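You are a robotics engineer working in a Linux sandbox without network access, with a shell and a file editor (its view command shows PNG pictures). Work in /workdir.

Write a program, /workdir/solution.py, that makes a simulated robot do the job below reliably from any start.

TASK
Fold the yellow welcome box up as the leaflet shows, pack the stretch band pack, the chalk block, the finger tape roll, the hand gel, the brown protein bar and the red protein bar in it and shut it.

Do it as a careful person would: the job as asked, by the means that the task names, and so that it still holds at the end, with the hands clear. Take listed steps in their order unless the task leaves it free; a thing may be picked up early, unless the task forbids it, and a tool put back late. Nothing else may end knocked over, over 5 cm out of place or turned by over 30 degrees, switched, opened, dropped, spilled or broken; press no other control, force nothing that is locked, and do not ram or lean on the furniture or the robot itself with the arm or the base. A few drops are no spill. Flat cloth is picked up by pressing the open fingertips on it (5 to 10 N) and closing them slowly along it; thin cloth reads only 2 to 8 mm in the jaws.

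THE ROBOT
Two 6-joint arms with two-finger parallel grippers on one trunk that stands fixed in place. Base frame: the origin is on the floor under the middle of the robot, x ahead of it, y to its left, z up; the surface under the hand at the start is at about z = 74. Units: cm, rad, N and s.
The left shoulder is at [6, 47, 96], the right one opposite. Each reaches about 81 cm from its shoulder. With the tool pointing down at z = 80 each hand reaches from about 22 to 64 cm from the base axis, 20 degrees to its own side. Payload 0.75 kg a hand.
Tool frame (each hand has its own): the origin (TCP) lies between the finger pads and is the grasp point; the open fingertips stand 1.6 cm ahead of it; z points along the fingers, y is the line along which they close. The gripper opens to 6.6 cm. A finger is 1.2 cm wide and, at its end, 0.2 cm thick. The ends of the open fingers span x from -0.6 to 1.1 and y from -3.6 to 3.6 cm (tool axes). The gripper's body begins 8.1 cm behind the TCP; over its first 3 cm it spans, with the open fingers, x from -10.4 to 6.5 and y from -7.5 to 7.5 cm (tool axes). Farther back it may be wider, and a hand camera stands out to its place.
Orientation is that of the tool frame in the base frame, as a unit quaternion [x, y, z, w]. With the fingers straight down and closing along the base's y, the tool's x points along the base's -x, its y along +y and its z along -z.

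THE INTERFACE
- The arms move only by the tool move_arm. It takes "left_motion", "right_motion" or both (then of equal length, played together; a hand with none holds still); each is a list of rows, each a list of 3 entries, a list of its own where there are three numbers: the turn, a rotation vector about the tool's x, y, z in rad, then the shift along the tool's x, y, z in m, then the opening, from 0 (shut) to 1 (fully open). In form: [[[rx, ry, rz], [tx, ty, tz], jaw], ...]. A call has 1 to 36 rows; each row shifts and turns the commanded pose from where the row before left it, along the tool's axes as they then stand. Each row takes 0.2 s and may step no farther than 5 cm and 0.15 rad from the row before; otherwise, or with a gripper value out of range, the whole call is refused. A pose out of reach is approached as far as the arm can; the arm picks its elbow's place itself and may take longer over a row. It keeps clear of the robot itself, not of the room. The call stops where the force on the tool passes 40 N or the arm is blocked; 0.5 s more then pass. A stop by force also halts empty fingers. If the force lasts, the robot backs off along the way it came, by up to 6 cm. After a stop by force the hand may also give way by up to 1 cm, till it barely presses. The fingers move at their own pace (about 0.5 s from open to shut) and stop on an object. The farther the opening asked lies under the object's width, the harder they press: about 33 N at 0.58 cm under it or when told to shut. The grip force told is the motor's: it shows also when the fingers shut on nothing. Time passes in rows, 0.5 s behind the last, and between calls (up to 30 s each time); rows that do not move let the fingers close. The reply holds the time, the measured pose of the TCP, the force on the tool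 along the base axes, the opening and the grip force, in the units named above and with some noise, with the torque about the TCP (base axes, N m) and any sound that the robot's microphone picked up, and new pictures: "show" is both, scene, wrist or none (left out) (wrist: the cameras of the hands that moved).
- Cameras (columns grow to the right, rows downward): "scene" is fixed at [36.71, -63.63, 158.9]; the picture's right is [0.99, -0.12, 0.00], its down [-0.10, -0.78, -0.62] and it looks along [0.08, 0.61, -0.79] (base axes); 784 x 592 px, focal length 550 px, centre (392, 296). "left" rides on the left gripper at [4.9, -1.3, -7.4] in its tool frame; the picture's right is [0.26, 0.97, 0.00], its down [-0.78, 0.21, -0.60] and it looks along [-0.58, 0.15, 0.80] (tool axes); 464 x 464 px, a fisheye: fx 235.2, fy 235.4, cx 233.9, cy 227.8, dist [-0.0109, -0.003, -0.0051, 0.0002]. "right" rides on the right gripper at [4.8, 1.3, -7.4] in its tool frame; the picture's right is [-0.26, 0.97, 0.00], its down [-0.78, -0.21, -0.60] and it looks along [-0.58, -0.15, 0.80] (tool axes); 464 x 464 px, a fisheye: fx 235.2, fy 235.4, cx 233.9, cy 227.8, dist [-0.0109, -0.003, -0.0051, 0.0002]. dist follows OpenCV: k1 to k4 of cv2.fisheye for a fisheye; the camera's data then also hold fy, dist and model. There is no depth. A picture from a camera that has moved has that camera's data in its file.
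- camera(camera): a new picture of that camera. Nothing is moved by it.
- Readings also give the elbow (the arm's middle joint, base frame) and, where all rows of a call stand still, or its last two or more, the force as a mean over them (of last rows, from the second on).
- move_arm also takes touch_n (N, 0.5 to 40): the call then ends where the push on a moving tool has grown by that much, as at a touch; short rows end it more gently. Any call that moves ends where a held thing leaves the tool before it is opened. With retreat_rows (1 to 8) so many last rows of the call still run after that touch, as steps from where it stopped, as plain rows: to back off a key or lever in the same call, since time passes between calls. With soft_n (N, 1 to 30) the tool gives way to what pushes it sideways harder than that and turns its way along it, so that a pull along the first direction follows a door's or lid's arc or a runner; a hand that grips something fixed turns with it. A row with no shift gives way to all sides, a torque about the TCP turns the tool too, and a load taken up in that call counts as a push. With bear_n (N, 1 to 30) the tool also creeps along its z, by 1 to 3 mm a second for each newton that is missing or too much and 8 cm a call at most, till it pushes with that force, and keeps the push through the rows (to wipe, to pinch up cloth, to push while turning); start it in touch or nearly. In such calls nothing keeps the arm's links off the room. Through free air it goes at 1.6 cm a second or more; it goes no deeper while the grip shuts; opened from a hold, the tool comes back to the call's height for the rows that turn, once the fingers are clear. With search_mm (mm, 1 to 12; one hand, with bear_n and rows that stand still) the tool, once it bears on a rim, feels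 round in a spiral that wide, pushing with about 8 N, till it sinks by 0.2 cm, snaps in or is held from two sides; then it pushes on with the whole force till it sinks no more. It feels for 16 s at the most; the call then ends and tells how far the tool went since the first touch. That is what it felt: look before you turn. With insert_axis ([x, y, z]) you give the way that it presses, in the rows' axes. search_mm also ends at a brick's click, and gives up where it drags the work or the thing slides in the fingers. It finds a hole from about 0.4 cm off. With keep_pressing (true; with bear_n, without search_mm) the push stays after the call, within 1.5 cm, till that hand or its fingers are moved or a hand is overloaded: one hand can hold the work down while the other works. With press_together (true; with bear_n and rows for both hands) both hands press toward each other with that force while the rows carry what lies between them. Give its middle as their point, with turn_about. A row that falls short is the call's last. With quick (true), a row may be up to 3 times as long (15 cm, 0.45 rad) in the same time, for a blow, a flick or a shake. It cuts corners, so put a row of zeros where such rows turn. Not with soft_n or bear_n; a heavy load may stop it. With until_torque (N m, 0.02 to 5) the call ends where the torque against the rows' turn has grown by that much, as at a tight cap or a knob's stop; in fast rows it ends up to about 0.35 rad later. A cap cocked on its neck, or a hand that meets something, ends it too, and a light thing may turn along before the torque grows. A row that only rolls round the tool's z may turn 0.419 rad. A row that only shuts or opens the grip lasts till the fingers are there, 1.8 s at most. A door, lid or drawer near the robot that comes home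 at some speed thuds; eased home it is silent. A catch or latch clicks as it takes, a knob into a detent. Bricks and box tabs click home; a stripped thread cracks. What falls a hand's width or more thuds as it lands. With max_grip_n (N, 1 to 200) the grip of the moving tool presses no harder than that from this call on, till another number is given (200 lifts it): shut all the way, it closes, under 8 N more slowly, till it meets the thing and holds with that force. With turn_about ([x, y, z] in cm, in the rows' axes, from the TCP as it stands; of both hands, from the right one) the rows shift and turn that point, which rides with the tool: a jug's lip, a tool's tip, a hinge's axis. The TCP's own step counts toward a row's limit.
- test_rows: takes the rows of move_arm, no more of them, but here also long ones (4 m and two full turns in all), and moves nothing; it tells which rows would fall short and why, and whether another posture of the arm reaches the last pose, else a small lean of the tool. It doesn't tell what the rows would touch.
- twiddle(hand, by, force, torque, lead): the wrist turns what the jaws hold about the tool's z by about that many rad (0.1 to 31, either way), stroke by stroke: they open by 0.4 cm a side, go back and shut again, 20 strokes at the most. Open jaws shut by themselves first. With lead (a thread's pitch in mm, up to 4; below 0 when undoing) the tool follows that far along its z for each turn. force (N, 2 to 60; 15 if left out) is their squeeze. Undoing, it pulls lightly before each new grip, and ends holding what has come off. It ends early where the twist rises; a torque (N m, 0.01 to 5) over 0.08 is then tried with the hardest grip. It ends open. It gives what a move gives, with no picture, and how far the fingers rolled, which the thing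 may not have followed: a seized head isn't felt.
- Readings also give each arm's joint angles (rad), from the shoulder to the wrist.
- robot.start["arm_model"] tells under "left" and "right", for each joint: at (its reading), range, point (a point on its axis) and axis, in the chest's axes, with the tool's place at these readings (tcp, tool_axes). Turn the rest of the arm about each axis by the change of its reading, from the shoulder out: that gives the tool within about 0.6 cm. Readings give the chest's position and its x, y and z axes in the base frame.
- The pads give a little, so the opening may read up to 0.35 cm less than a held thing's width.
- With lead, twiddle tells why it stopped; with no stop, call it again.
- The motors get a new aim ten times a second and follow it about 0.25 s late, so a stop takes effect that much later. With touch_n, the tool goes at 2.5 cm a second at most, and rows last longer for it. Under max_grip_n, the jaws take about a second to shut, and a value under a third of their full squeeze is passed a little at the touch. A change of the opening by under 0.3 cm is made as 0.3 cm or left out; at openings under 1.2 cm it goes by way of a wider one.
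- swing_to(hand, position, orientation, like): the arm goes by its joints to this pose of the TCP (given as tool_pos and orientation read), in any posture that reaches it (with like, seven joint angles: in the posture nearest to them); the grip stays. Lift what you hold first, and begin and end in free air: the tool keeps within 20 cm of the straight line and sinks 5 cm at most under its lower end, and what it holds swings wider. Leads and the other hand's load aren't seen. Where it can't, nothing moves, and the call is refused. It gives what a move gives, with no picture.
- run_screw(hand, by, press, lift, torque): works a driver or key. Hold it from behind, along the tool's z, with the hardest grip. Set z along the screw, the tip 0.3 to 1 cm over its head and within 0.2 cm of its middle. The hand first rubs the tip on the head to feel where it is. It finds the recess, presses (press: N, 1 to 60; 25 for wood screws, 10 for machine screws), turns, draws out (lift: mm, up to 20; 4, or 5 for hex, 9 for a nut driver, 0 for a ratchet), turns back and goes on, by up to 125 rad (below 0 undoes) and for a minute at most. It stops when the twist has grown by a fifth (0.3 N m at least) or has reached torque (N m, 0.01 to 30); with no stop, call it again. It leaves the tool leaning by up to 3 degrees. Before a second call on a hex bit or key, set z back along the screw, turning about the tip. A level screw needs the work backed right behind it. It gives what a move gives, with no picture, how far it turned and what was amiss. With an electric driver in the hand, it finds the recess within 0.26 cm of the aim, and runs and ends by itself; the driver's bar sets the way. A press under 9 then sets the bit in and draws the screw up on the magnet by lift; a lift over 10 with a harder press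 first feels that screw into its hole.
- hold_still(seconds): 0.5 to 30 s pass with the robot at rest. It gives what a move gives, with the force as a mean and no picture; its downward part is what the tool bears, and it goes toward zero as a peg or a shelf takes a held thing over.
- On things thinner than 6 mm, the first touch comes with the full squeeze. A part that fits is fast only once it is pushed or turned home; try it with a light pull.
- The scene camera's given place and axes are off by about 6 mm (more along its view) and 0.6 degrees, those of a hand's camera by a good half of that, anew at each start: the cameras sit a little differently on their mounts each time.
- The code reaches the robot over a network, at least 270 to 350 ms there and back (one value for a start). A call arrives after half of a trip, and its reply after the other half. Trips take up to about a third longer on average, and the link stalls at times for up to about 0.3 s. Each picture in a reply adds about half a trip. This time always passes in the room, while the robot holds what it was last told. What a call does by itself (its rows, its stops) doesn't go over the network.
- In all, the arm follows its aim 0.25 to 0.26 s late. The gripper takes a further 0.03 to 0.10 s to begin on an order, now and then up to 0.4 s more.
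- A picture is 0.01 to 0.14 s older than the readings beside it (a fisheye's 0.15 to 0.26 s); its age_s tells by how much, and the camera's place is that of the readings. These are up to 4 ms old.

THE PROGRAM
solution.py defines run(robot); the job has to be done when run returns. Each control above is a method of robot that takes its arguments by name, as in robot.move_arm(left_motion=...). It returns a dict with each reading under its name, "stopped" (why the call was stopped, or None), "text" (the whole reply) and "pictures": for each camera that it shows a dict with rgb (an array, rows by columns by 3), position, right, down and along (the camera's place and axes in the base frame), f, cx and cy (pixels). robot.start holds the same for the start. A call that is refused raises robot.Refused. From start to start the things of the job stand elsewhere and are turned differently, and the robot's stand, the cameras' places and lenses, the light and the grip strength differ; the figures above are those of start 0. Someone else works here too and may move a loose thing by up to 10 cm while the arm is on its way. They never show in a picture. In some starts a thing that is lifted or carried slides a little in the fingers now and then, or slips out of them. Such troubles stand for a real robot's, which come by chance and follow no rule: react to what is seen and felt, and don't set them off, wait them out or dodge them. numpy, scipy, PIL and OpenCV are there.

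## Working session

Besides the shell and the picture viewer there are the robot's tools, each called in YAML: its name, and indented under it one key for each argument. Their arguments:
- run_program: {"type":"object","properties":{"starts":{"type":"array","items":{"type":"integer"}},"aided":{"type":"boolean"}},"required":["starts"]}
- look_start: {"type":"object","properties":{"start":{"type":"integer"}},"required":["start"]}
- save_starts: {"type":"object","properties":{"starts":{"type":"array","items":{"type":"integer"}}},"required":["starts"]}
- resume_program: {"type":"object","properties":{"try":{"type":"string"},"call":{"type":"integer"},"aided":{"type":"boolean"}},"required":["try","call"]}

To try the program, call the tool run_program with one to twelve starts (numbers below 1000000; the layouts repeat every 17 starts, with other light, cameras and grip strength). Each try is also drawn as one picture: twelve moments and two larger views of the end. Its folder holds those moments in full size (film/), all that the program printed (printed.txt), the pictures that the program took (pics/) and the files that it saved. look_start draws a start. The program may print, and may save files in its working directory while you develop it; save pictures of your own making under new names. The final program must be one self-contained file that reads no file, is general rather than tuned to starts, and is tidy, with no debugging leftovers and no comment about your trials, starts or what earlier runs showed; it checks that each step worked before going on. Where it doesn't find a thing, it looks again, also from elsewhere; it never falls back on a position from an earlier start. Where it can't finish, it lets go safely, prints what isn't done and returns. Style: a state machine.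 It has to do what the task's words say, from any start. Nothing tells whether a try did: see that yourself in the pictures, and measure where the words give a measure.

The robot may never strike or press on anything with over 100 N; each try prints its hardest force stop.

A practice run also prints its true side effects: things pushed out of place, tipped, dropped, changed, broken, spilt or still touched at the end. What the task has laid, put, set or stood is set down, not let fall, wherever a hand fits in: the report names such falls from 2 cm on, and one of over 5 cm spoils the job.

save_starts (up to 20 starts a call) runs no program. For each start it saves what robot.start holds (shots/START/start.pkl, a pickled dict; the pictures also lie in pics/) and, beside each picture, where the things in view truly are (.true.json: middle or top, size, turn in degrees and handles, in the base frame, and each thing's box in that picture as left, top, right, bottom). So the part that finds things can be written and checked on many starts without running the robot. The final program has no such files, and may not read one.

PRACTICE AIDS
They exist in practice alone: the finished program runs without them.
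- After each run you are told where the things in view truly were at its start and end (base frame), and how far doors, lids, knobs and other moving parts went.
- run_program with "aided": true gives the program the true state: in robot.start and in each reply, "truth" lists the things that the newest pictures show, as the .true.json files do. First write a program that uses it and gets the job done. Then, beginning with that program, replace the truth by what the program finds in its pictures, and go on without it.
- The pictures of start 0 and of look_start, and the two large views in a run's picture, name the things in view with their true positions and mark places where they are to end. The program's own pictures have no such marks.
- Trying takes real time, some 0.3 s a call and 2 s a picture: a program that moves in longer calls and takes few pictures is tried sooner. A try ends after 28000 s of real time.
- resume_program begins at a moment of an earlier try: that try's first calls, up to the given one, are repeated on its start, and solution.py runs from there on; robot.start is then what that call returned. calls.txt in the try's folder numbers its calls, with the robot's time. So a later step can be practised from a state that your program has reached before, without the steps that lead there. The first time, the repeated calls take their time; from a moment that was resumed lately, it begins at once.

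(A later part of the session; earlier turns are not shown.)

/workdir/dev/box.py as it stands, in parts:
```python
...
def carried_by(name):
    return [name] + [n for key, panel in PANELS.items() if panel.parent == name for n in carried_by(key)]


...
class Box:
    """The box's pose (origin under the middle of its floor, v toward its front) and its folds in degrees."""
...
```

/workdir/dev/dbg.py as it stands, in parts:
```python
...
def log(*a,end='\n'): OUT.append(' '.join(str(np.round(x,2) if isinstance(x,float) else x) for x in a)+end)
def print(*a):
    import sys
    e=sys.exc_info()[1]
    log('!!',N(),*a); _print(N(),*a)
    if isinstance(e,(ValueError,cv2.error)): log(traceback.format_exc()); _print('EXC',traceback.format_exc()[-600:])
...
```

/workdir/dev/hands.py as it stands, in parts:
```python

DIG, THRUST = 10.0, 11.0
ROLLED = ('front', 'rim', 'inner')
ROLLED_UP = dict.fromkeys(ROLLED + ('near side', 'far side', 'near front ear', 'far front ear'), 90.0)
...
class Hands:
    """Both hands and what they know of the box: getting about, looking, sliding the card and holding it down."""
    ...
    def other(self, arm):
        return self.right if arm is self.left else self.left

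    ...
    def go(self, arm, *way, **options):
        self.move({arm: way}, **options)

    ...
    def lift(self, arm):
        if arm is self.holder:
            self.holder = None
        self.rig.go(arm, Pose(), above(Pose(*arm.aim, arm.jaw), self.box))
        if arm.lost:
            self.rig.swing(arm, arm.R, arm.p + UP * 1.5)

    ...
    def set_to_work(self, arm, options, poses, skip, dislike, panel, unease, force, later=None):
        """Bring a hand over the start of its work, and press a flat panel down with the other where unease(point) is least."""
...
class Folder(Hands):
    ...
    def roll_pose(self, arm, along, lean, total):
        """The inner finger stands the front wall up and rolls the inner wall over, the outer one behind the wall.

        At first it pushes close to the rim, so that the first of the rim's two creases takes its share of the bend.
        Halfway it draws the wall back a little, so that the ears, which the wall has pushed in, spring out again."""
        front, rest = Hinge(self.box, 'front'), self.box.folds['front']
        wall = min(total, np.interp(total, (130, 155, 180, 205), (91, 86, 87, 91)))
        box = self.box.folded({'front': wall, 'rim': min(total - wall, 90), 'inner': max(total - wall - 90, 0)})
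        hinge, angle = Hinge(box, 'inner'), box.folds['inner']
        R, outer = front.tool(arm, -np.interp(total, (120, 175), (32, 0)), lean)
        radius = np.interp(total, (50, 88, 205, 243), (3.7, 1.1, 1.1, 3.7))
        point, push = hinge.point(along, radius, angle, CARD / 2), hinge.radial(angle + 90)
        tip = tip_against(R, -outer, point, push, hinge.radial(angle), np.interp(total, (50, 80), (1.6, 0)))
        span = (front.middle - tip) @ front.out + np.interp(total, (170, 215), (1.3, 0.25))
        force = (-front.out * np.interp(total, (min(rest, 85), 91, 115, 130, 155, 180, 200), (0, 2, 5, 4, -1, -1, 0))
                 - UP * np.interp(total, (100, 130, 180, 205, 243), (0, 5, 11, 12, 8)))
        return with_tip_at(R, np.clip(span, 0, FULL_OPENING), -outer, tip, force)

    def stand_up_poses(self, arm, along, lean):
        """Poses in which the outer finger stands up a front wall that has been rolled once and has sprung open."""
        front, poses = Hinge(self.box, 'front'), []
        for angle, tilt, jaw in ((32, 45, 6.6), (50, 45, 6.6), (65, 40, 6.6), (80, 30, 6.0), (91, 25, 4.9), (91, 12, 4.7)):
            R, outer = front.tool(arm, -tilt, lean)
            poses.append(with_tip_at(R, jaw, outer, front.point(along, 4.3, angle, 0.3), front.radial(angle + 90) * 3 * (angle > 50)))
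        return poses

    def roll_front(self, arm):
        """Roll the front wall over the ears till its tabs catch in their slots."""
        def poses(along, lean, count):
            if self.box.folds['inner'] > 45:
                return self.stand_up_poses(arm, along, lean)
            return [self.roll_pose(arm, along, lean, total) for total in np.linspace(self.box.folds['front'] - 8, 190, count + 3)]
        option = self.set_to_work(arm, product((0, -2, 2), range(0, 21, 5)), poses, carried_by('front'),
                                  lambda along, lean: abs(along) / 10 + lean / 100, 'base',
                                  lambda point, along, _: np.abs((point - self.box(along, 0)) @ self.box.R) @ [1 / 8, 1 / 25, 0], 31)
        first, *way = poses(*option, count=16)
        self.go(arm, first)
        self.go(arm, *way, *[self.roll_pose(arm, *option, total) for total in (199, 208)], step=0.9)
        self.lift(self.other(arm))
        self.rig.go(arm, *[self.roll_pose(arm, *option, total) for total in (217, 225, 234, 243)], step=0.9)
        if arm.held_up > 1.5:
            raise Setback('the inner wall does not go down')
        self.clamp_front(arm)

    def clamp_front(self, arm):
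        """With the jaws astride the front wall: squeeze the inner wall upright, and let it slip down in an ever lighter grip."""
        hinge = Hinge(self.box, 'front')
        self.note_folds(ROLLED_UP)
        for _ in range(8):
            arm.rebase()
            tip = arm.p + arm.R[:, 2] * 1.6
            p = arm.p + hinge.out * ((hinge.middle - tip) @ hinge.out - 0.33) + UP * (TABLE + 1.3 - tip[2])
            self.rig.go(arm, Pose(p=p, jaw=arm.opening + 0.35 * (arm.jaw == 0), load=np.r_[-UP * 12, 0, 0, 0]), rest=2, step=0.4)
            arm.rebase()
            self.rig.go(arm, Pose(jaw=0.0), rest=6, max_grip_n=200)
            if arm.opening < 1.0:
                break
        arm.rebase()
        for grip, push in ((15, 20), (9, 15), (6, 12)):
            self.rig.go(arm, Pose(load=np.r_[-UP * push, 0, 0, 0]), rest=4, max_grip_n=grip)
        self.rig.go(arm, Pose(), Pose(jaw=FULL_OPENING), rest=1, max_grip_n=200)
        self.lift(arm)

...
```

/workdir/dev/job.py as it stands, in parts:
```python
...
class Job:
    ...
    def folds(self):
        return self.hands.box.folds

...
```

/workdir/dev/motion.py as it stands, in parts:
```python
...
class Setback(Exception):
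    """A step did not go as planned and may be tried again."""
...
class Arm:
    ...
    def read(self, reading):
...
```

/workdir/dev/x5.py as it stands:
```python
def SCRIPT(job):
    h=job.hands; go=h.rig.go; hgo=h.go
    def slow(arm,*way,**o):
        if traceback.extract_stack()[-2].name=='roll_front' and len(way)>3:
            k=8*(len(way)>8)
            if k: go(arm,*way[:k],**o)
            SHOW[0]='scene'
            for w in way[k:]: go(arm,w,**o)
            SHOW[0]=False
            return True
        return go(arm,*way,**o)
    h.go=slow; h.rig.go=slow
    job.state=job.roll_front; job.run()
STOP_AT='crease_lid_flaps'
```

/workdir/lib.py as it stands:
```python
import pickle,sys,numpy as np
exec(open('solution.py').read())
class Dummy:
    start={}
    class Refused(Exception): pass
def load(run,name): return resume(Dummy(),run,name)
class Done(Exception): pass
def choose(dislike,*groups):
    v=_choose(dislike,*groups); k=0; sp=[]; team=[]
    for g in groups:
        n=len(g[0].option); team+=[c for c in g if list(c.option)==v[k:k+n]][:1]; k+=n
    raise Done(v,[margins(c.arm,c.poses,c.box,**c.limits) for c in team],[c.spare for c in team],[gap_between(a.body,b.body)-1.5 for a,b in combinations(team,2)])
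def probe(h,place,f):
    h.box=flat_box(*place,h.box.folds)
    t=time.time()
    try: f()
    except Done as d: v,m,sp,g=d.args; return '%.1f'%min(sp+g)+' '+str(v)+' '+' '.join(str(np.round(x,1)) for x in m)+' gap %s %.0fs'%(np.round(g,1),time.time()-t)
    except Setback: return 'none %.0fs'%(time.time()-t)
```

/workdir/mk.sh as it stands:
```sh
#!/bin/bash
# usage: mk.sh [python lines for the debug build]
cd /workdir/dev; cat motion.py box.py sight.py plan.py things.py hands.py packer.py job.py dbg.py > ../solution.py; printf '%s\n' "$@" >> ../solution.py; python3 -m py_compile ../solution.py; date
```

```bash
cd /workdir && cat runs/091_start132/dbg.txt | cut -c1-200 | head -60
```

```text
== MARK roll_front #189 t=498
#189   choose set_to_work [0, 0, 24, 10, 0, 15] [2.61 1.93] 1.6s
#190 slow l d [-0.02  0.06  0.16] F [ 6. -3. -2.] op 0.00 
#191 slow r d [-0.22 -0.23 -0.33] F [-1. -0. -3.] op 0.00 
#192 slow r d [ 0.03  0.03 -0.11] F [-5. -4.  2.] op 0.00 
#193 slow r d [0.25 0.25 0.11] F [ 3.  2. 25.] op 0.00 
#194 slow r d [0.25 0.25 0.1 ] F [ 0. -0. 31.] op 0.00 
#195 slow l d [-0.04  0.15  0.21] F [ 3. -2. -3.] op 0.00 
#195   V [40.72 -4.78] 12.1 q 0.92 {} T 40.8 -5.3 11/0 fbe=90 fs=85 inner=12 nbe=89 nfe=89 ns=85 rim=6
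#196 slow l d [-0.19  0.17  0.43] F [-4.  4.  2.] op 0.00 
#197 slow l d [-0.07 -0.03  0.12] F [-6.  8.  3.] op 1.60 
#198 slow l d [-0.07 -0.05  0.18] F [-6. 10.  5.] op 1.86 T 40.8 -5.3 11/0 fbe=90 ffe=97 front=91 inner=16 nbe=89 nfe=98 ns=85 rim=12
#199 slow l d [-0.08  0.05  0.24] F [-4.  9.  7.] op 2.12 T 40.8 -5.3 11/0 fbe=90 ffe=104 front=92 inner=18 nbe=89 nfe=105 ns=85 rim=13
#200 slow l d [-0.1   0.1   0.26] F [-6. 10.  9.] op 2.38 T 40.8 -5.3 11/0 fbe=90 ffe=108 front=92 inner=21 nbe=89 nfe=110 ns=84 rim=17
#201 slow l d [-0.06  0.04  0.35] F [-6. 10. 11.] op 2.40 T 40.8 -5.3 11/0 fbe=90 ffe=109 fs=84 front=92 inner=24 nbe=89 nfe=111 ns=84 rim=20
#202 slow l d [-0.04  0.05  0.52] F [-3.  7. 14.] op 2.44 T 40.8 -5.3 11/0 fbe=90 ffe=109 fs=84 front=92 inner=24 nbe=89 nfe=111 ns=84 rim=20
#203 slow l d [0.01 0.4  0.44] F [-6.  8. 14.] op 2.40 T 40.8 -5.3 11/0 fbe=90 ffe=109 fs=84 front=92 inner=22 nbe=89 nfe=111 ns=84 rim=23
#204 slow l d [0.02 0.86 0.31] F [-8. 12. 16.] op 2.56 T 40.8 -5.4 11/0 fbe=90 ffe=118 fs=82 front=93 inner=14 nbe=89 nfe=131 ns=84 rim=19
#205 slow l d [0.11 0.67 0.33] F [-6.  9. 17.] op 2.60 T 40.8 -5.4 11/0 fbe=90 ffe=129 fs=74 front=98 inner=12 nbe=89 nfe=136 ns=77 rim=12
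#206 slow l d [0.12 0.53 0.47] F [-5.  9. 19.] op 2.60 T 40.8 -5.4 11/0 fbe=90 ffe=136 fs=72 front=100 inner=12 nbe=89 nfe=148 ns=75 rim=12
#207 slow l d [0.15 0.44 0.58] F [-6. 10. 20.] op 2.60 T 40.8 -5.4 11/0 fbe=90 ffe=144 fs=71 front=103 inner=12 nbe=89 nfe=151 ns=72 rim=12
#208 slow l d [0.18 0.21 0.68] F [-4.  8. 20.] op 2.28 T 40.8 -5.4 11/0 fbe=90 ffe=148 fs=68 front=105 inner=12 nbe=89 nfe=150 ns=69 rim=11
#209 slow l d [0.19 0.24 0.9 ] F [-6. 10. 22.] op 2.26 T 40.8 -5.4 11/0 fbe=90 ffe=151 fs=66 front=107 inner=12 nbe=89 nfe=152 ns=67 rim=11
#210 slow r d [-0.07  0.07 -0.35] F [-1. -1. -4.] op 0.00 
#211 slow l d [ 0.2  -0.06  1.13] F [-4.  7. 20.] op 2.68 T 40.8 -5.4 11/0 fbe=90 ffe=156 fs=56 front=115 inner=12 nbe=89 nfe=156 rim=13
#212 slow l d [ 0.23 -0.19  1.51] F [-6.  9. 22.] op 2.96 T 40.8 -5.4 11/0 fbe=90 ffe=160 fs=52 front=119 inner=12 nbe=89 nfe=160 ns=52
#213 slow l d [ 0.28 -0.48  2.05] F [-6.  9. 24.] op 2.96 T 40.8 -5.4 11/0 fbe=90 ffe=162 fs=47 front=123 inner=12 nbe=89 nfe=162 ns=47
#214 slow l d [ 0.37 -0.86  2.62] F [ 0. -0. 27.] op 2.98 T 40.8 -5.4 11/0 fbe=90 ffe=159 fs=41 front=127 inner=12 nbe=89 nfe=159 ns=41 rim=17
!! #214 roll_front: the inner wall does not go down
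#215 slow l d [-0.32  0.13 -0.27] F [ 0.  1. -4.] op 3.00 
#216 slow r d [ 0.05  0.07 -0.02] F [ 1.  1. -3.] op 0.00 
== MARK give_up #216 t=548
!! #216 Not done: the box is not folded up; the stretch band pack is not packed; the chalk block is not packed; the finger tape roll is not packed; the hand gel is not packed; the brown protein bar is
#217 slow l d [0.01 0.13 0.21] F [ 4. -3.  0.] op 6.60 
#218 slow r d [-0.06  0.14 -0.05] F [ 6.  4. -1.] op 6.60 
```

```bash
cd /workdir && python3 - <<'E'
s=open('dev/hands.py').read()
s=s.replace("np.interp(total, (130, 155, 180, 205), (91, 86, 87, 91))","np.interp(total, (162, 178, 190, 210), (91, 87, 87, 91))")
s=s.replace("(50, 88, 205, 243), (3.7, 1.1, 1.1, 3.7))","(50, 88, 205, 243), (3.7, RAD, RAD, 3.7))")
s=s.replace("(min(rest, 85), 91, 115, 130, 155, 180, 200), (0, 2, 5, 4, -1, -1, 0))","(min(rest, 85), 91, 115, 135, 160, 178, 200), (0, 2, 5, 5, 2.5, -1, 0))")
s=s.replace("(100, 130, 180, 205, 243), (0, 5, 11, 12, 8)))","(100, 130, 180, 205, 243), (0, 4.5, 9.5, 11, 8)))")
s=s.replace("DIG, THRUST = 10.0, 11.0","DIG, THRUST = 10.0, 11.0\nRAD = 1.6")
open('dev/hands.py','w').write(s)
E
./mk.sh "RESUME=('086_start132','roll_front')" "TRIES=1" "$(cat dev/x5.py)"
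```

```text
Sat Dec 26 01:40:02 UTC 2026
```

resume_program:
  try: "086_start132"
  call: 189
  aided: true

```text
start 132: the program ran to its end; ended at 581 s after 43 calls; force stops 0; side effects: none; picture: runs/092_start132/film.png
truly, at the start (base frame, cm): yellow welcome box middle [40.7, -0.6, 74.1], turned -170.0 degrees; stretch band pack middle [47.5, 32.7, 75.0], turned -12.0 degrees; yellow welcome box inside top [40.7, -0.8, 74.3], turned -170.0 degrees; chalk block middle [47.0, 25.0, 75.1], turned -93.0 degrees; finger tape roll middle [56.8, 32.7, 75.2], turned -96.0 degrees; hand gel middle [59.8, 21.4, 75.0], turned -12.0 degrees; brown protein bar middle [33.4, 25.0, 74.9], turned 11.0 degrees; red protein bar middle [33.7, 34.6, 74.9], turned 9.0 degrees; yellow welcome box right side middle [27.4, -2.9, 74.1], turned to 0.0 degrees (shut 90.0, open 0.0); yellow welcome box right front ear middle [25.5, 8.2, 74.1], turned to -0.0 degrees (shut 90.0, open 0.0); star collar middle [45.5, 46.0, 74.9], turned -56.0 degrees; dumbbell bar middle [36.5, 52.0, 76.1], turned 89.0 degrees; small yellow plate middle [56.5, 40.5, 78.6], turned 0.0 degrees; medium green plate middle [56.5, 44.9, 79.6], turned 0.0 degrees; yellow welcome box right back ear middle [29.4, -14.0, 74.1], turned to 0.0 degrees (shut 90.0, open 0.0); yellow welcome box front wall middle [38.7, 10.7, 74.1], turned to -0.0 degrees (shut 90.0, open 0.0)
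truly, at the end (base frame, cm): yellow welcome box middle [40.7, -5.0, 74.2], turned -169.0 degrees; stretch band pack middle [47.5, 32.7, 75.0], turned -12.0 degrees; yellow welcome box inside top [40.7, -5.2, 74.3], turned -169.0 degrees; chalk block middle [47.0, 25.0, 75.1], turned -93.0 degrees; finger tape roll middle [56.8, 32.7, 75.2], turned -96.0 degrees; hand gel middle [59.8, 21.4, 75.0], turned -12.0 degrees; brown protein bar middle [33.4, 25.0, 74.9], turned 11.0 degrees; red protein bar middle [33.7, 34.6, 74.9], turned 9.0 degrees; yellow welcome box wall top middle [39.1, 3.2, 79.7], turned to 85.0 degrees (shut 90.0, open 0.0); yellow welcome box inner wall middle [39.2, 2.8, 77.0], turned to 94.2 degrees (shut 90.0, open 0.0); yellow welcome box front wall middle [39.0, 3.5, 76.9], turned to 89.5 degrees (shut 90.0, open 0.0); yellow welcome box right front ear middle [31.5, 1.7, 77.0], turned to 89.6 degrees (shut 90.0, open 0.0); yellow welcome box right back ear middle [34.7, -14.7, 77.0], turned to 88.3 degrees (shut 90.0, open 0.0); yellow welcome box back wall middle [42.9, -16.2, 74.2], turned to -0.1 degrees (shut 90.0, open 0.0); yellow welcome box left back ear middle [49.9, -11.7, 77.0], turned to 88.8 degrees (shut 90.0, open 0.0); yellow welcome box right side middle [30.2, -7.0, 76.9], turned to 88.9 degrees (shut 90.0, open 0.0)
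truly, parts that move: yellow welcome box right side turns from 90 (shut) to 0 (open) degrees: 0 at the start, 0 to 90 on the way, 88.9 at the end; yellow welcome box right front ear turns from 90 (shut) to 0 (open) degrees: -0 at the start, -0 to 111.1 on the way, 89.6 at the end; yellow welcome box right back ear turns from 90 (shut) to 0 (open) degrees: 0 at the start, 0 to 89.1 on the way, 88.3 at the end; yellow welcome box front wall turns from 90 (shut) to 0 (open) degrees: -0 at the start, -0 to 91.8 on the way, 89.5 at the end; yellow welcome box back wall turns from 90 (shut) to 0 (open) degrees: 0.2 at the start, -0.9 to 0.2 on the way, -0.1 at the end; yellow welcome box left back ear turns from 90 (shut) to 0 (open) degrees: 89.6 at the start, 88.8 to 89.6 on the way, 88.8 at the end; yellow welcome box left side turns from 90 (shut) to 0 (open) degrees: 84.7 at the start, 84.1 to 90 on the way, 88.7 at the end; yellow welcome box inner wall turns from 90 (shut) to 0 (open) degrees: 11.8 at the start, 11.8 to 110.2 on the way, 94.2 at the end
#214 STOP stopped in row 1 (left hand): the held thing left the tool; the commanded pose is now the measured one
```

```bash
cd /workdir && cat runs/092_start132/dbg.txt | cut -c1-200 | sed -n '9,60p'
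```

```text
#195   V [40.72 -4.78] 12.1 q 0.92 {} T 40.8 -5.3 11/0 fbe=90 fs=85 inner=12 nbe=89 nfe=89 ns=85 rim=6
#196 slow l d [-0.16  0.15  0.41] F [-4.  4.  2.] op 0.00 
#197 slow l d [-0.14 -0.11  0.14] F [-6.  8.  2.] op 1.72 
#198 slow l d [-0.14 -0.08  0.18] F [-5.  9.  5.] op 1.98 T 40.8 -5.3 11/0 fbe=90 ffe=91 fs=85 front=90 inner=17 nbe=89 nfe=91 ns=85 rim=12
#199 slow l d [-0.13 -0.04  0.23] F [-5. 10.  6.] op 2.36 T 40.8 -5.3 11/0 fbe=90 ffe=99 front=91 inner=20 nbe=89 nfe=100 ns=85 rim=14
#200 slow l d [-0.14 -0.06  0.25] F [-5. 10.  7.] op 2.62 T 40.8 -5.3 11/0 fbe=90 ffe=105 front=92 inner=24 nbe=89 nfe=107 ns=85 rim=18
#201 slow l d [-0.12 -0.11  0.21] F [-5. 10.  7.] op 2.88 T 40.8 -5.3 11/0 fbe=90 ffe=107 fs=84 front=92 inner=26 nbe=89 nfe=110 ns=85 rim=26
#202 slow l d [-0.1  -0.05  0.26] F [-3.  8.  9.] op 3.16 T 40.8 -5.3 11/0 fbe=90 ffe=108 fs=84 front=92 inner=26 nbe=89 nfe=111 ns=85
#203 slow l d [-0.14 -0.04  0.22] F [-5.  7.  8.] op 3.48 T 40.8 -5.3 11/0 fbe=90 ffe=108 fs=84 front=92 inner=26 nbe=89 nfe=111 ns=85
#204 slow l d [-0.15 -0.06  0.17] F [-4.  5.  8.] op 3.48 T 40.8 -5.3 11/0 fbe=90 ffe=98 fs=84 front=91 inner=26 nbe=89 nfe=99 ns=85
#205 slow l d [-0.14  0.01  0.1 ] F [-4.  4. 10.] op 3.22 T 40.8 -5.3 11/0 fbe=90 ffe=93 fs=85 front=87 inner=26 nbe=89 nfe=93 ns=85 rim=67
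#206 slow l d [-0.15  0.05  0.22] F [-4.  4. 13.] op 2.94 T 40.8 -5.3 11/0 fbe=90 ffe=91 fs=86 front=86 inner=27 nbe=89 nfe=91 ns=86 rim=72
#207 slow l d [-0.17  0.1  -0.08] F [-2.  3. 10.] op 2.96 T 40.8 -5.3 11/0 fbe=90 ffe=89 fs=89 front=86 inner=27 nbe=89 nfe=89 ns=89 rim=85
#208 slow l d [-0.17  0.11 -0.16] F [-4.  6. 12.] op 2.64 T 40.8 -5.3 11/0 fbe=90 ffe=89 fs=89 front=87 inner=28 nbe=89 nfe=89 ns=89 rim=92
#209 slow l d [-0.16  0.2   0.  ] F [-4.  5. 13.] op 2.66 T 40.8 -5.3 11/0 fbe=90 ffe=90 fs=89 front=87 inner=32 nbe=89 nfe=90 ns=89 rim=91
#210 slow r d [-0.06 -0.04 -0.35] F [-1. -0. -4.] op 0.00 
#211 slow l d [-0.35  0.35 -0.87] F [-3.  3.  6.] op 2.76 T 40.7 -5.0 11/0 fbe=89 ffe=90 fs=90 front=89 inner=45 nbe=89 nfe=90 ns=90 rim=97
#212 slow l d [-0.38  0.41 -0.86] F [-1.  2.  5.] op 3.14 T 40.6 -4.8 11/0 fbe=89 ffe=90 fs=90 front=89 inner=46 nbe=89 nfe=90 ns=90 rim=97
#213 slow l d [-0.35  0.35 -0.56] F [ 1. -2.  7.] op 3.12 T 40.7 -4.8 11/0 fbe=89 ffe=90 fs=90 front=89 inner=49 nbe=89 nfe=90 ns=90 rim=97
!! #214 STOP stopped in row 1 (left hand): the held thing left the tool; the commanded pose is now the measured one
#214 slow l d [0. 0. 0.] F [ 2. -3.  1.] op 2.78 T 40.7 -4.8 11/0 fbe=89 ffe=90 fs=90 front=89 inner=58 nbe=89 nfe=90 ns=90 rim=97
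#215 slow l d [-0.15  0.   -0.14] F [ 1. -2.  4.] op 2.76 
#216 slow l d [ 0.15  0.05 -0.01] F [ 5. -6. -1.] op 0.82 
#217 slow l d [ 0.    0.02 -0.06] F [ 6. -9. 13.] op 0.84 
#218 slow l d [-0.14  0.21 -0.14] F [-0. -0.  8.] op 0.88 
#219 slow l d [-0.16  0.24 -0.15] F [-2.  1.  6.] op 0.90 
#220 slow l d [-0.12  0.28 -0.06] F [-3.  3. -2.] op 6.56 
#221 slow l d [ 0.31 -0.25  0.9 ] F [-1. -1. -3.] op 6.56 
#223 slow l d [-0.19 -0.09 -0.98] F [-5.  7. -1.] op 6.56 
#224 slow l d [-0.18 -0.12 -0.97] F [-4.  6. -0.] op 6.56 
#224   V [40.48 -4.56] 11.6 q 0.83 0.87 0.98 0.98 0.8 0.81 0.83 0.8 {'front': 87, 'inner': 90} T 40.7 -5.0 11/0 fbe=89 ffe=90 fs=89 front=90 inner=101 nbe=88 ns=89 rim=78
== MARK lock_front #224 t=568
#225 slow l d [-0.04 -0.14 -0.6 ] F [  6. -10.  -3.] op 0.00 
#226 slow l d [-0.04 -0.13 -0.59] F [ 7. -9. -2.] op 0.00 
#226   V [40.42 -4.33] 11.7 q 0.87 {} T 40.7 -5.0 11/0 fbe=89 ffe=90 front=90 inner=101 nbe=88 ns=89 rim=78
#227 slow l d [-0.14 -0.12 -0.18] F [ 1. -1.  3.] op 0.00 
#228 slow l d [-0.09  0.16 -0.39] F [ 6. -8. -2.] op 0.00 
#229 slow l d [ 0.    0.15 -0.02] F [ 0. -1. -5.] op 0.00 
#230 heard: click, click
#230 slow l d [0.01 0.17 0.09] F [ 2. -3. 21.] op 0.00 
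#231 slow l d [-0.12  0.43 -0.11] F [-0. -1. -4.] op 0.00 
#232 slow l d [-0.08  0.45 -0.05] F [ 0. -1. -4.] op 0.00 
```

```bash
cd /workdir && cat >> dev/x5.py <<'E'
_conf=Hands.confirm
def _cf(s,arm):
    _conf(s,arm)
    if traceback.extract_stack()[-3].name=='roll_front': s.box=Box(s.box.R,s.box(0,ERR[0],ERR[1]),s.box.folds)
Hands.confirm=_cf
E
./mk.sh "RESUME=('086_start132','roll_front')" "TRIES=1" "ERR=(0.4,-0.25)" "$(cat dev/x5.py)"
```

```text
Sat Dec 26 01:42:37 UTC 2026
```

resume_program:
  try: "086_start132"
  call: 189
  aided: true

```text
start 132: the program ran to its end; ended at 556 s after 29 calls; force stops 0; side effects: none; picture: runs/093_start132/film.png
truly, at the start (base frame, cm): yellow welcome box middle [40.7, -0.6, 74.1], turned -170.0 degrees; stretch band pack middle [47.5, 32.7, 75.0], turned -12.0 degrees; yellow welcome box inside top [40.7, -0.8, 74.3], turned -170.0 degrees; chalk block middle [47.0, 25.0, 75.1], turned -93.0 degrees; finger tape roll middle [56.8, 32.7, 75.2], turned -96.0 degrees; hand gel middle [59.8, 21.4, 75.0], turned -12.0 degrees; brown protein bar middle [33.4, 25.0, 74.9], turned 11.0 degrees; red protein bar middle [33.7, 34.6, 74.9], turned 9.0 degrees; yellow welcome box right side middle [27.4, -2.9, 74.1], turned to 0.0 degrees (shut 90.0, open 0.0); yellow welcome box right front ear middle [25.5, 8.2, 74.1], turned to -0.0 degrees (shut 90.0, open 0.0); star collar middle [45.5, 46.0, 74.9], turned -56.0 degrees; dumbbell bar middle [36.5, 52.0, 76.1], turned 89.0 degrees; small yellow plate middle [56.5, 40.5, 78.6], turned 0.0 degrees; medium green plate middle [56.5, 44.9, 79.6], turned 0.0 degrees; yellow welcome box right back ear middle [29.4, -14.0, 74.1], turned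 to 0.0 degrees (shut 90.0, open 0.0); yellow welcome box front wall middle [38.7, 10.7, 74.1], turned to -0.0 degrees (shut 90.0, open 0.0)
truly, at the end (base frame, cm): yellow welcome box middle [42.2, -9.5, 74.1], turned -169.0 degrees; stretch band pack middle [47.5, 32.7, 75.0], turned -12.0 degrees; yellow welcome box inside top [42.2, -9.7, 74.3], turned -169.0 degrees; chalk block middle [47.0, 25.0, 75.1], turned -93.0 degrees; finger tape roll middle [56.8, 32.7, 75.2], turned -96.0 degrees; hand gel middle [59.8, 21.4, 75.0], turned -12.0 degrees; brown protein bar middle [33.4, 25.0, 74.9], turned 11.0 degrees; red protein bar middle [33.7, 34.6, 74.9], turned 9.0 degrees; yellow welcome box right lid wing middle [34.4, -34.1, 74.2], turned to 0.4 degrees (shut 90.0, open 0.0); yellow welcome box right back ear middle [36.0, -19.3, 77.1], turned to 88.8 degrees (shut 90.0, open 0.0); yellow welcome box lid middle [46.5, -31.5, 74.1], turned to 0.0 degrees (shut 90.0, open 0.0); yellow welcome box back wall middle [44.4, -20.8, 74.1], turned to -0.0 degrees (shut 90.0, open 0.0); yellow welcome box right side middle [31.5, -11.6, 76.9], turned to 85.2 degrees (shut 90.0, open 0.0); yellow welcome box lid flap middle [48.4, -41.7, 74.2], turned to 0.3 degrees (shut 90.0, open 0.0); star collar middle [45.5, 46.0, 74.9], turned -56.0 degrees; yellow welcome box left back ear middle [51.6, -16.2, 77.2], turned to 89.3 degrees (shut 90.0, open 0.0)
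truly, parts that move: yellow welcome box right side turns from 90 (shut) to 0 (open) degrees: 0 at the start, 0 to 85.2 on the way, 85.2 at the end; yellow welcome box right front ear turns from 90 (shut) to 0 (open) degrees: -0 at the start, -0 to 127 on the way, 89.2 at the end; yellow welcome box right back ear turns from 90 (shut) to 0 (open) degrees: 0 at the start, 0 to 89.1 on the way, 88.8 at the end; yellow welcome box front wall turns from 90 (shut) to 0 (open) degrees: -0 at the start, -0 to 93.1 on the way, 52.9 at the end; yellow welcome box back wall turns from 90 (shut) to 0 (open) degrees: 0.2 at the start, 0 to 0.2 on the way, -0 at the end; yellow welcome box left back ear turns from 90 (shut) to 0 (open) degrees: 89.6 at the start, 89.3 to 89.6 on the way, 89.3 at the end; yellow welcome box left side turns from 90 (shut) to 0 (open) degrees: 84.7 at the start, 81.7 to 85.9 on the way, 84.8 at the end; yellow welcome box inner wall turns from 90 (shut) to 0 (open) degrees: 11.8 at the start, 11.8 to 25.8 on the way, 12 at the end
#214 roll_front: the inner wall does not go down
#216 Not done: the box is not folded up; the stretch band pack is not packed; the chalk block is not packed; the finger tape roll is not packed; the hand gel is not packed; the brown protein bar is not packed; the red protein bar is not packed; the lid is not shut
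#217 give_up: the left hand is not where it was sent
#217 Not done: the box is not folded up; the stretch band pack is not packed; the chalk block is not packed; the finger tape roll is not packed; the hand gel is not packed; the brown protein bar is not packed; the red protein bar is not packed; the lid is not shut
```

```bash
cd /workdir && cat runs/093_start132/dbg.txt | cut -c1-200 | sed -n '12,45p' | sed 's/fbe=[0-9]* //;s/nbe=[0-9]* //'; ./mk.sh "RESUME=('086_start132','roll_front')" "TRIES=1" "ERR=(-0.5,0.25)" "$(cat dev/x5.py)"
```

```text
#198 slow l d [-0.21 -0.05 -0.02] F [-4.  8.  4.] op 1.96 T 40.7 -5.4 11/0 ffe=90 front=90 inner=13 nfe=90 ns=85 rim=9
#199 slow l d [-0.17 -0.04  0.11] F [-6. 10.  4.] op 2.32 T 40.7 -5.4 11/0 ffe=101 front=91 inner=17 nfe=102 ns=85 rim=13
#200 slow l d [-0.16  0.03  0.18] F [-6. 12.  7.] op 2.68 T 40.7 -5.4 11/0 ffe=108 front=92 inner=21 nfe=110 ns=85 rim=16
#201 slow l d [-0.15 -0.04  0.23] F [-7. 12.  9.] op 2.92 T 40.7 -5.4 11/0 ffe=118 fs=84 front=92 inner=24 nfe=122 ns=84 rim=23
#202 slow l d [-0.14 -0.02  0.31] F [-6.  9.  9.] op 3.20 T 40.7 -5.4 11/0 ffe=119 fs=82 front=93 inner=24 nfe=127 ns=84
#203 slow l d [-0.15 -0.07  0.38] F [-5.  7. 10.] op 3.22 T 40.7 -5.4 11/0 ffe=118 fs=82 front=93 inner=24 nfe=126 ns=83
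#204 slow l d [-0.15 -0.07  0.26] F [-4.  7. 10.] op 3.52 T 40.7 -5.4 11/0 ffe=107 fs=82 front=92 inner=24 nfe=113 ns=83 rim=55
#205 slow l d [-0.12 -0.16  0.59] F [-4.  5. 12.] op 3.22 T 40.7 -5.4 11/0 ffe=105 fs=82 front=92 inner=24 nfe=106 ns=83 rim=56
#206 slow l d [-0.1  -0.24  0.8 ] F [-3.  4. 16.] op 2.94 T 40.7 -5.4 11/0 ffe=105 fs=82 front=92 inner=24 nfe=102 ns=83 rim=58
#207 slow l d [-0.12 -0.22  0.99] F [-5.  7. 18.] op 2.88 T 40.7 -5.4 11/0 ffe=106 fs=83 front=92 inner=24 nfe=103 ns=83 rim=59
#208 slow l d [-0.14 -0.11  1.2 ] F [-10.  11.  23.] op 2.82 T 40.7 -5.4 11/0 ffe=106 fs=83 front=92 inner=25 nfe=104 ns=84 rim=60
#209 slow l d [-0.18  0.08  1.45] F [-12.  16.  26.] op 2.78 T 40.7 -5.4 11/0 ffe=107 fs=84 front=92 inner=26 nfe=104 ns=84 rim=61
#210 slow r d [-0.05 -0.02 -0.28] F [-1.  0. -4.] op 0.00 
#211 slow l d [ 0.14 -0.22  1.93] F [-10.  13.  26.] op 2.80 T 41.1 -6.0 11/0 ffe=107 front=91 inner=26 nfe=104 rim=64
#212 slow l d [ 0.24 -0.29  2.45] F [-10.  13.  28.] op 2.98 T 41.2 -6.2 11/0 ffe=107 front=91 inner=25 nfe=104 rim=65
#213 slow l d [ 0.41 -0.55  3.08] F [-5.  9. 34.] op 2.96 T 41.4 -6.5 11/0 ffe=107 front=91 inner=25 nfe=104 rim=66
#214 slow l d [ 0.47 -0.7   3.76] F [-6.  8. 37.] op 2.94 T 41.4 -6.5 11/0 ffe=107 fs=86 front=91 inner=24 nfe=105 rim=68
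!! #214 roll_front: the inner wall does not go down
#215 slow l d [ 0.49 -0.71  5.54] F [ 0. -0. -3.] op 2.78 
#216 slow r d [ 0.06  0.03 -0.08] F [0. 0. 0.] op 0.00 
== MARK give_up #216 t=550
!! #216 Not done: the box is not folded up; the stretch band pack is not packed; the chalk block is not packed; the finger tape roll is not packed; the hand gel is not packed; the brown protein bar is
#217 slow l d [ 0.61 -0.12  3.26] F [ 5. -3.  0.] op 6.60 
!! #217 give_up: the left hand is not where it was sent
== MARK give_up2 #217 t=554
!! #217 Not done: the box is not folded up; the stretch band pack is not packed; the chalk block is not packed; the finger tape roll is not packed; the hand gel is not packed; the brown protein bar is
#218 slow r d [-0.29  0.14 -0.64] F [ 6.  4. -1.] op 6.60 
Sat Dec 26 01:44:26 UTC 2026
```

resume_program:
  try: "086_start132"
  call: 189
  aided: true

```text
start 132: the program ran to its end; ended at 568 s after 35 calls; force stops 0; side effects: none; picture: runs/094_start132/film.png
truly, at the start (base frame, cm): yellow welcome box middle [40.7, -0.6, 74.1], turned -170.0 degrees; stretch band pack middle [47.5, 32.7, 75.0], turned -12.0 degrees; yellow welcome box inside top [40.7, -0.8, 74.3], turned -170.0 degrees; chalk block middle [47.0, 25.0, 75.1], turned -93.0 degrees; finger tape roll middle [56.8, 32.7, 75.2], turned -96.0 degrees; hand gel middle [59.8, 21.4, 75.0], turned -12.0 degrees; brown protein bar middle [33.4, 25.0, 74.9], turned 11.0 degrees; red protein bar middle [33.7, 34.6, 74.9], turned 9.0 degrees; yellow welcome box right side middle [27.4, -2.9, 74.1], turned to 0.0 degrees (shut 90.0, open 0.0); yellow welcome box right front ear middle [25.5, 8.2, 74.1], turned to -0.0 degrees (shut 90.0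, open 0.0); star collar middle [45.5, 46.0, 74.9], turned -56.0 degrees; dumbbell bar middle [36.5, 52.0, 76.1], turned 89.0 degrees; small yellow plate middle [56.5, 40.5, 78.6], turned 0.0 degrees; medium green plate middle [56.5, 44.9, 79.6], turned 0.0 degrees; yellow welcome box right back ear middle [29.4, -14.0, 74.1], turned to 0.0 degrees (shut 90.0, open 0.0); yellow welcome box front wall middle [38.7, 10.7, 74.1], turned to -0.0 degrees (shut 90.0, open 0.0)
truly, at the end (base frame, cm): yellow welcome box middle [40.8, -6.0, 74.1], turned -169.0 degrees; stretch band pack middle [47.5, 32.7, 75.0], turned -12.0 degrees; yellow welcome box inside top [40.9, -6.2, 74.3], turned -169.0 degrees; chalk block middle [47.0, 25.0, 75.1], turned -93.0 degrees; hand gel middle [59.8, 21.4, 75.0], turned -12.0 degrees; brown protein bar middle [33.4, 25.0, 74.9], turned 11.0 degrees; red protein bar middle [33.7, 34.6, 74.9], turned 9.0 degrees; yellow welcome box wall top middle [39.2, 2.2, 79.7], turned to 80.7 degrees (shut 90.0, open 0.0); yellow welcome box inner wall middle [39.2, 1.8, 77.1], turned to 98.4 degrees (shut 90.0, open 0.0); yellow welcome box front wall middle [39.1, 2.5, 76.9], turned to 89.6 degrees (shut 90.0, open 0.0); yellow welcome box left side middle [51.3, -3.9, 76.9], turned to 88.9 degrees (shut 90.0, open 0.0); yellow welcome box right back ear middle [34.9, -15.8, 77.0], turned to 88.2 degrees (shut 90.0, open 0.0); yellow welcome box left back ear middle [50.1, -12.7, 77.0], turned to 88.7 degrees (shut 90.0, open 0.0); yellow welcome box back wall middle [43.1, -17.2, 74.1], turned to -0.0 degrees (shut 90.0, open 0.0); yellow welcome box right front ear middle [31.6, 0.6, 77.0], turned to 89.6 degrees (shut 90.0, open 0.0); yellow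 welcome box right side middle [30.3, -8.1, 76.9], turned to 88.9 degrees (shut 90.0, open 0.0)
truly, parts that move: yellow welcome box right side turns from 90 (shut) to 0 (open) degrees: 0 at the start, 0 to 90.1 on the way, 88.9 at the end; yellow welcome box right front ear turns from 90 (shut) to 0 (open) degrees: -0 at the start, -0 to 111.6 on the way, 89.6 at the end; yellow welcome box right back ear turns from 90 (shut) to 0 (open) degrees: 0 at the start, 0 to 89.1 on the way, 88.2 at the end; yellow welcome box front wall turns from 90 (shut) to 0 (open) degrees: -0 at the start, -0 to 91.9 on the way, 89.6 at the end; yellow welcome box back wall turns from 90 (shut) to 0 (open) degrees: 0.2 at the start, 0 to 0.2 on the way, -0 at the end; yellow welcome box left back ear turns from 90 (shut) to 0 (open) degrees: 89.6 at the start, 88.7 to 89.6 on the way, 88.7 at the end; yellow welcome box left side turns from 90 (shut) to 0 (open) degrees: 84.7 at the start, 84 to 90.1 on the way, 88.9 at the end; yellow welcome box inner wall turns from 90 (shut) to 0 (open) degrees: 11.8 at the start, 11.8 to 109.4 on the way, 98.4 at the end
#215 STOP stopped in row 5 (left hand): the held thing left the tool; the commanded pose is now the measured one
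```

```bash
cd /workdir && cat runs/094_start132/dbg.txt | cut -c1-200 | sed -n '12,45p' | sed 's/fbe=[0-9]* //;s/nbe=[0-9]* //'
```

```text
#198 slow l d [-0.09  0.01  0.1 ] F [-5.  9.  5.] op 2.06 T 40.7 -5.3 11/0 ffe=98 fs=84 front=91 inner=20 nfe=99 ns=85 rim=14
#199 slow l d [-0.08  0.01  0.11] F [-4. 10.  4.] op 2.32 T 40.7 -5.3 11/0 ffe=104 front=92 inner=24 nfe=106 ns=85 rim=17
#200 slow l d [-0.1   0.08  0.14] F [-5. 11.  7.] op 2.68 T 40.7 -5.3 11/0 ffe=107 front=92 inner=26 nfe=108 ns=85 rim=21
#201 slow l d [-0.1   0.06  0.08] F [-6. 10.  7.] op 2.96 T 40.7 -5.3 11/0 ffe=108 fs=84 front=92 inner=27 nfe=111 ns=85
#202 slow l d [-0.07  0.04  0.  ] F [-4.  8.  7.] op 3.22 T 40.7 -5.3 11/0 ffe=108 fs=84 front=92 inner=27 nfe=112 ns=85
#203 slow l d [-0.09  0.05  0.07] F [-4.  7.  6.] op 3.26 T 40.7 -5.3 11/0 ffe=106 fs=84 front=92 inner=27 nfe=108 ns=85
#204 slow l d [-0.11  0.13 -0.08] F [-4.  5.  7.] op 3.58 T 40.7 -5.3 11/0 ffe=96 fs=84 front=91 inner=27 nfe=97 ns=85 rim=55
#205 slow l d [-0.09  0.17 -0.14] F [-4.  5.  9.] op 3.30 T 40.7 -5.3 11/0 ffe=94 fs=85 front=88 inner=27 nfe=93 ns=85 rim=66
#206 slow l d [-0.1   0.14 -0.05] F [-5.  5. 10.] op 3.02 T 40.7 -5.3 11/0 ffe=92 fs=86 front=87 inner=28 nfe=93 ns=86 rim=70
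#207 slow l d [-0.13  0.24 -0.28] F [-1.  4.  8.] op 2.74 T 40.7 -5.3 11/0 ffe=90 fs=88 front=86 inner=30 nfe=90 ns=88 rim=80
#208 slow l d [-0.16  0.39 -0.53] F [-5.  6. 10.] op 2.72 T 40.7 -5.3 11/0 ffe=89 fs=90 front=87 inner=29 nfe=89 ns=90 rim=90
#209 slow l d [-0.2   0.5  -0.67] F [-4.  6. 10.] op 2.74 T 40.7 -5.3 11/0 ffe=90 fs=90 front=88 inner=31 nfe=90 ns=90 rim=97
#210 slow r d [-0.07  0.02 -0.28] F [-1. -1. -4.] op 0.00 
#211 slow l d [-0.31  0.54 -0.94] F [-4.  4.  6.] op 2.88 T 40.7 -5.3 11/0 ffe=90 fs=90 front=88 inner=43 nfe=90 ns=90 rim=96
#212 slow l d [-0.32  0.53 -0.86] F [-4.  5.  6.] op 3.02 T 40.7 -5.2 11/0 ffe=91 fs=90 front=90 inner=45 nfe=91 ns=90 rim=97
#213 slow l d [-0.34  0.57 -0.74] F [-2.  3.  7.] op 3.00 T 40.7 -5.2 11/0 ffe=91 fs=90 front=90 inner=50 nfe=91 ns=90 rim=98
#214 slow l d [-0.34  0.54 -0.56] F [-0.  1.  9.] op 2.72 T 40.7 -5.2 11/0 ffe=91 fs=90 front=90 inner=57 nfe=90 ns=90 rim=98
!! #215 STOP stopped in row 5 (left hand): the held thing left the tool; the commanded pose is now the measured one
#215 slow l d [0. 0. 0.] F [ 1. -2. 11.] op 2.64 
#216 slow l d [ 0.09 -0.01  0.15] F [-0.  1.  2.] op 0.84 
#217 slow l d [-0.04 -0.04 -0.14] F [-1.  1. 17.] op 0.84 
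#218 heard: click, click
#218 slow l d [-0.21  0.17 -0.71] F [ 3. -3.  9.] op 0.88 
#219 slow l d [-0.27  0.24 -0.79] F [ 2. -2.  7.] op 0.90 
#220 slow l d [-0.26  0.31 -0.63] F [-1.  1. -1.] op 6.60 
#221 slow l d [0.01 0.06 0.91] F [ 0. -1. -4.] op 6.60 
#223 slow l d [-0.22  0.03 -0.91] F [-6.  6.  0.] op 6.60 
#224 slow l d [-0.22  0.02 -0.9 ] F [-5.  7. -0.] op 6.60 
#224   V [40.48 -5.34] 12.0 q 0.83 0.87 0.98 0.98 0.89 0.88 0.79 0.91 {'front': 90, 'inner': 90} T 40.8 -6.0 11/0 ffe=90 fs=89 front=90 inner=98 ns=89 rim=81
== MARK lock_front #224 t=568
```

```bash
cd /workdir && python3 - <<'E'
exec(open('lib.py').read())
import pickle
L=pickle.load(open('runs/093_start132/log.pkl','rb'))
for r in L[1:]:
    if r['n'] in (214,215): print(r['n'], r['text'][:600].replace('\n',' | '))
E
python3 - <<'E'
s=open('/workdir/dev/hands.py').read()
a=s.index("    def roll_front(self"); b=s.index("    def clamp_front(")
s=s[:a]+'''    def roll_front(self, arm):
        """Roll the front wall over the ears till its tabs catch in their slots.

        A first stroke gives the rim its set. That wedges the wall between the sides, so it is let go before the second."""
        def poses(along, lean, count):
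            if self.box.folds['inner'] > 45:
                return self.stand_up_poses(arm, along, lean)
            totals = np.r_[np.linspace(self.box.folds['front'] - 8, 155, count), 135, 110, 90, 78, np.linspace(90, 190, count - 3)]
            return [self.roll_pose(arm, along, lean, total) for total in totals]
        option = self.set_to_work(arm, product((0, -2, 2), range(0, 21, 5)), poses, carried_by('front'),
                                  lambda along, lean: abs(along) / 10 + lean / 100, 'base',
                                  lambda point, along, _: np.abs((point - self.box(along, 0)) @ self.box.R) @ [1 / 8, 1 / 25, 0], 31)
        first, *way = poses(*option, count=15)
        self.go(arm, first)
        self.go(arm, *way, *[self.roll_pose(arm, *option, total) for total in (199, 208)], step=0.9)
        if arm.held_up > 0.9:
            raise Setback('the inner wall does not go down')
        self.lift(self.other(arm))
        self.rig.go(arm, *[self.roll_pose(arm, *option, total) for total in (217, 225, 234, 243)], step=0.9)
        self.clamp_front(arm)

'''+s[b:]
open('/workdir/dev/hands.py','w').write(s)
s=open('/workdir/dev/x5.py').read()
s=s.replace("k=8*(len(way)>8)","k=11*(len(way)>11)")
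open('/workdir/dev/x5.py','w').write(s)
E
./mk.sh "RESUME=('086_start132','roll_front')" "TRIES=2" "ERR=(0.4,-0.25)" "$(cat dev/x5.py)"
```

```text
#0 214 time_s: 546.4 | left_tool_pos: [39.89, 1.46, 81.81] | left_orientation: [-0.133, 0.989, -0.059, -0.018] | left_wrist_force: [-6.1, 8.1, 36.9] | left_torque: [-0.04, 0.32, -0.19] | left_opening: 2.94 | left_gripper_force: 0.1 | left_joint angles: [0.899, 0.86, 0.0, 1.03, 0.101, 1.171, 1.129] | left_elbow: [22.59, 26.18, 111.1] | right_tool_pos: [42.16, -15.65, 87.67] | right_orientation: [-0.368, 0.916, 0.154, 0.029] | right_wrist_force: [0.5, 0.2, -2.6] | right_torque: [0.04, -0.05, 0.02] | right_opening: 0.0 | right_gripper_force: 26.1 | right_joint angles: [0.595, 0.45, 0.0, 1.595, 0.346, 0.997, -0.344] | right_elbow: [21.
#0 215 time_s: 548.9 | left_tool_pos: [39.8, 1.41, 92.71] | left_orientation: [-0.123, 0.989, -0.079, -0.009] | left_wrist_force: [0.2, -0.1, -3.0] | left_torque: [-0.04, -0.03, -0.05] | left_opening: 2.78 | left_gripper_force: 0.0 | left_joint angles: [0.899, 0.723, 0.0, 0.92, 0.099, 1.375, 1.133] | left_elbow: [21.11, 28.01, 114.58] | right_tool_pos: [42.19, -15.64, 87.69] | right_orientation: [-0.368, 0.916, 0.154, 0.03] | right_wrist_force: [0.5, 0.7, 0.7] | right_torque: [-0.05, 0.05, 0.01] | right_opening: 0.0 | right_gripper_force: 25.5 | right_joint angles: [0.595, 0.45, 0.0, 1.595, 0.346, 0.997, -0.344] | right_elbow: [21.
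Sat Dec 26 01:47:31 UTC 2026
```

resume_program:
  try: "086_start132"
  call: 189
  aided: true

```text
start 132: the program ran to its end; ended at 594 s after 51 calls; force stops 0; side effects: none; picture: runs/095_start132/film.png
truly, at the start (base frame, cm): yellow welcome box middle [40.7, -0.6, 74.1], turned -170.0 degrees; stretch band pack middle [47.5, 32.7, 75.0], turned -12.0 degrees; yellow welcome box inside top [40.7, -0.8, 74.3], turned -170.0 degrees; chalk block middle [47.0, 25.0, 75.1], turned -93.0 degrees; finger tape roll middle [56.8, 32.7, 75.2], turned -96.0 degrees; hand gel middle [59.8, 21.4, 75.0], turned -12.0 degrees; brown protein bar middle [33.4, 25.0, 74.9], turned 11.0 degrees; red protein bar middle [33.7, 34.6, 74.9], turned 9.0 degrees; yellow welcome box right side middle [27.4, -2.9, 74.1], turned to 0.0 degrees (shut 90.0, open 0.0); yellow welcome box right front ear middle [25.5, 8.2, 74.1], turned to -0.0 degrees (shut 90.0, open 0.0); star collar middle [45.5, 46.0, 74.9], turned -56.0 degrees; dumbbell bar middle [36.5, 52.0, 76.1], turned 89.0 degrees; small yellow plate middle [56.5, 40.5, 78.6], turned 0.0 degrees; medium green plate middle [56.5, 44.9, 79.6], turned 0.0 degrees; yellow welcome box right back ear middle [29.4, -14.0, 74.1], turned to 0.0 degrees (shut 90.0, open 0.0); yellow welcome box front wall middle [38.7, 10.7, 74.1], turned to -0.0 degrees (shut 90.0, open 0.0)
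truly, at the end (base frame, cm): yellow welcome box middle [40.4, -4.5, 74.1], turned -169.0 degrees; stretch band pack middle [47.5, 32.7, 75.0], turned -12.0 degrees; yellow welcome box inside top [40.4, -4.7, 74.3], turned -169.0 degrees; chalk block middle [47.0, 25.0, 75.1], turned -93.0 degrees; finger tape roll middle [56.8, 32.7, 75.2], turned -96.0 degrees; hand gel middle [59.8, 21.4, 75.0], turned -12.0 degrees; brown protein bar middle [33.4, 25.0, 74.9], turned 11.0 degrees; red protein bar middle [33.7, 34.6, 74.9], turned 9.0 degrees; yellow welcome box wall top middle [38.8, 3.7, 79.7], turned to 85.8 degrees (shut 90.0, open 0.0); yellow welcome box inner wall middle [38.9, 3.3, 77.0], turned to 93.5 degrees (shut 90.0, open 0.0); yellow welcome box front wall middle [38.8, 4.0, 76.9], turned to 89.5 degrees (shut 90.0, open 0.0); yellow welcome box right front ear middle [31.2, 2.2, 77.0], turned to 89.6 degrees (shut 90.0, open 0.0); yellow welcome box right back ear middle [34.4, -14.3, 77.0], turned to 88.2 degrees (shut 90.0, open 0.0); yellow welcome box left back ear middle [49.6, -11.3, 77.0], turned to 88.7 degrees (shut 90.0, open 0.0); yellow welcome box back wall middle [42.6, -15.8, 74.1], turned to 0.0 degrees (shut 90.0, open 0.0); yellow welcome box left side middle [50.9, -2.5, 76.9], turned to 89.0 degrees (shut 90.0, open 0.0)
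truly, parts that move: yellow welcome box right side turns from 90 (shut) to 0 (open) degrees: 0 at the start, 0 to 90.1 on the way, 88.9 at the end; yellow welcome box right front ear turns from 90 (shut) to 0 (open) degrees: -0 at the start, -0 to 118.9 on the way, 89.6 at the end; yellow welcome box right back ear turns from 90 (shut) to 0 (open) degrees: 0 at the start, 0 to 89.1 on the way, 88.2 at the end; yellow welcome box front wall turns from 90 (shut) to 0 (open) degrees: -0 at the start, -0 to 92.3 on the way, 89.5 at the end; yellow welcome box back wall turns from 90 (shut) to 0 (open) degrees: 0.2 at the start, 0 to 1.1 on the way, 0 at the end; yellow welcome box left back ear turns from 90 (shut) to 0 (open) degrees: 89.6 at the start, 88.7 to 89.6 on the way, 88.7 at the end; yellow welcome box left side turns from 90 (shut) to 0 (open) degrees: 84.7 at the start, 83.8 to 90.1 on the way, 89 at the end; yellow welcome box inner wall turns from 90 (shut) to 0 (open) degrees: 11.8 at the start, 11.8 to 109.3 on the way, 93.5 at the end
```

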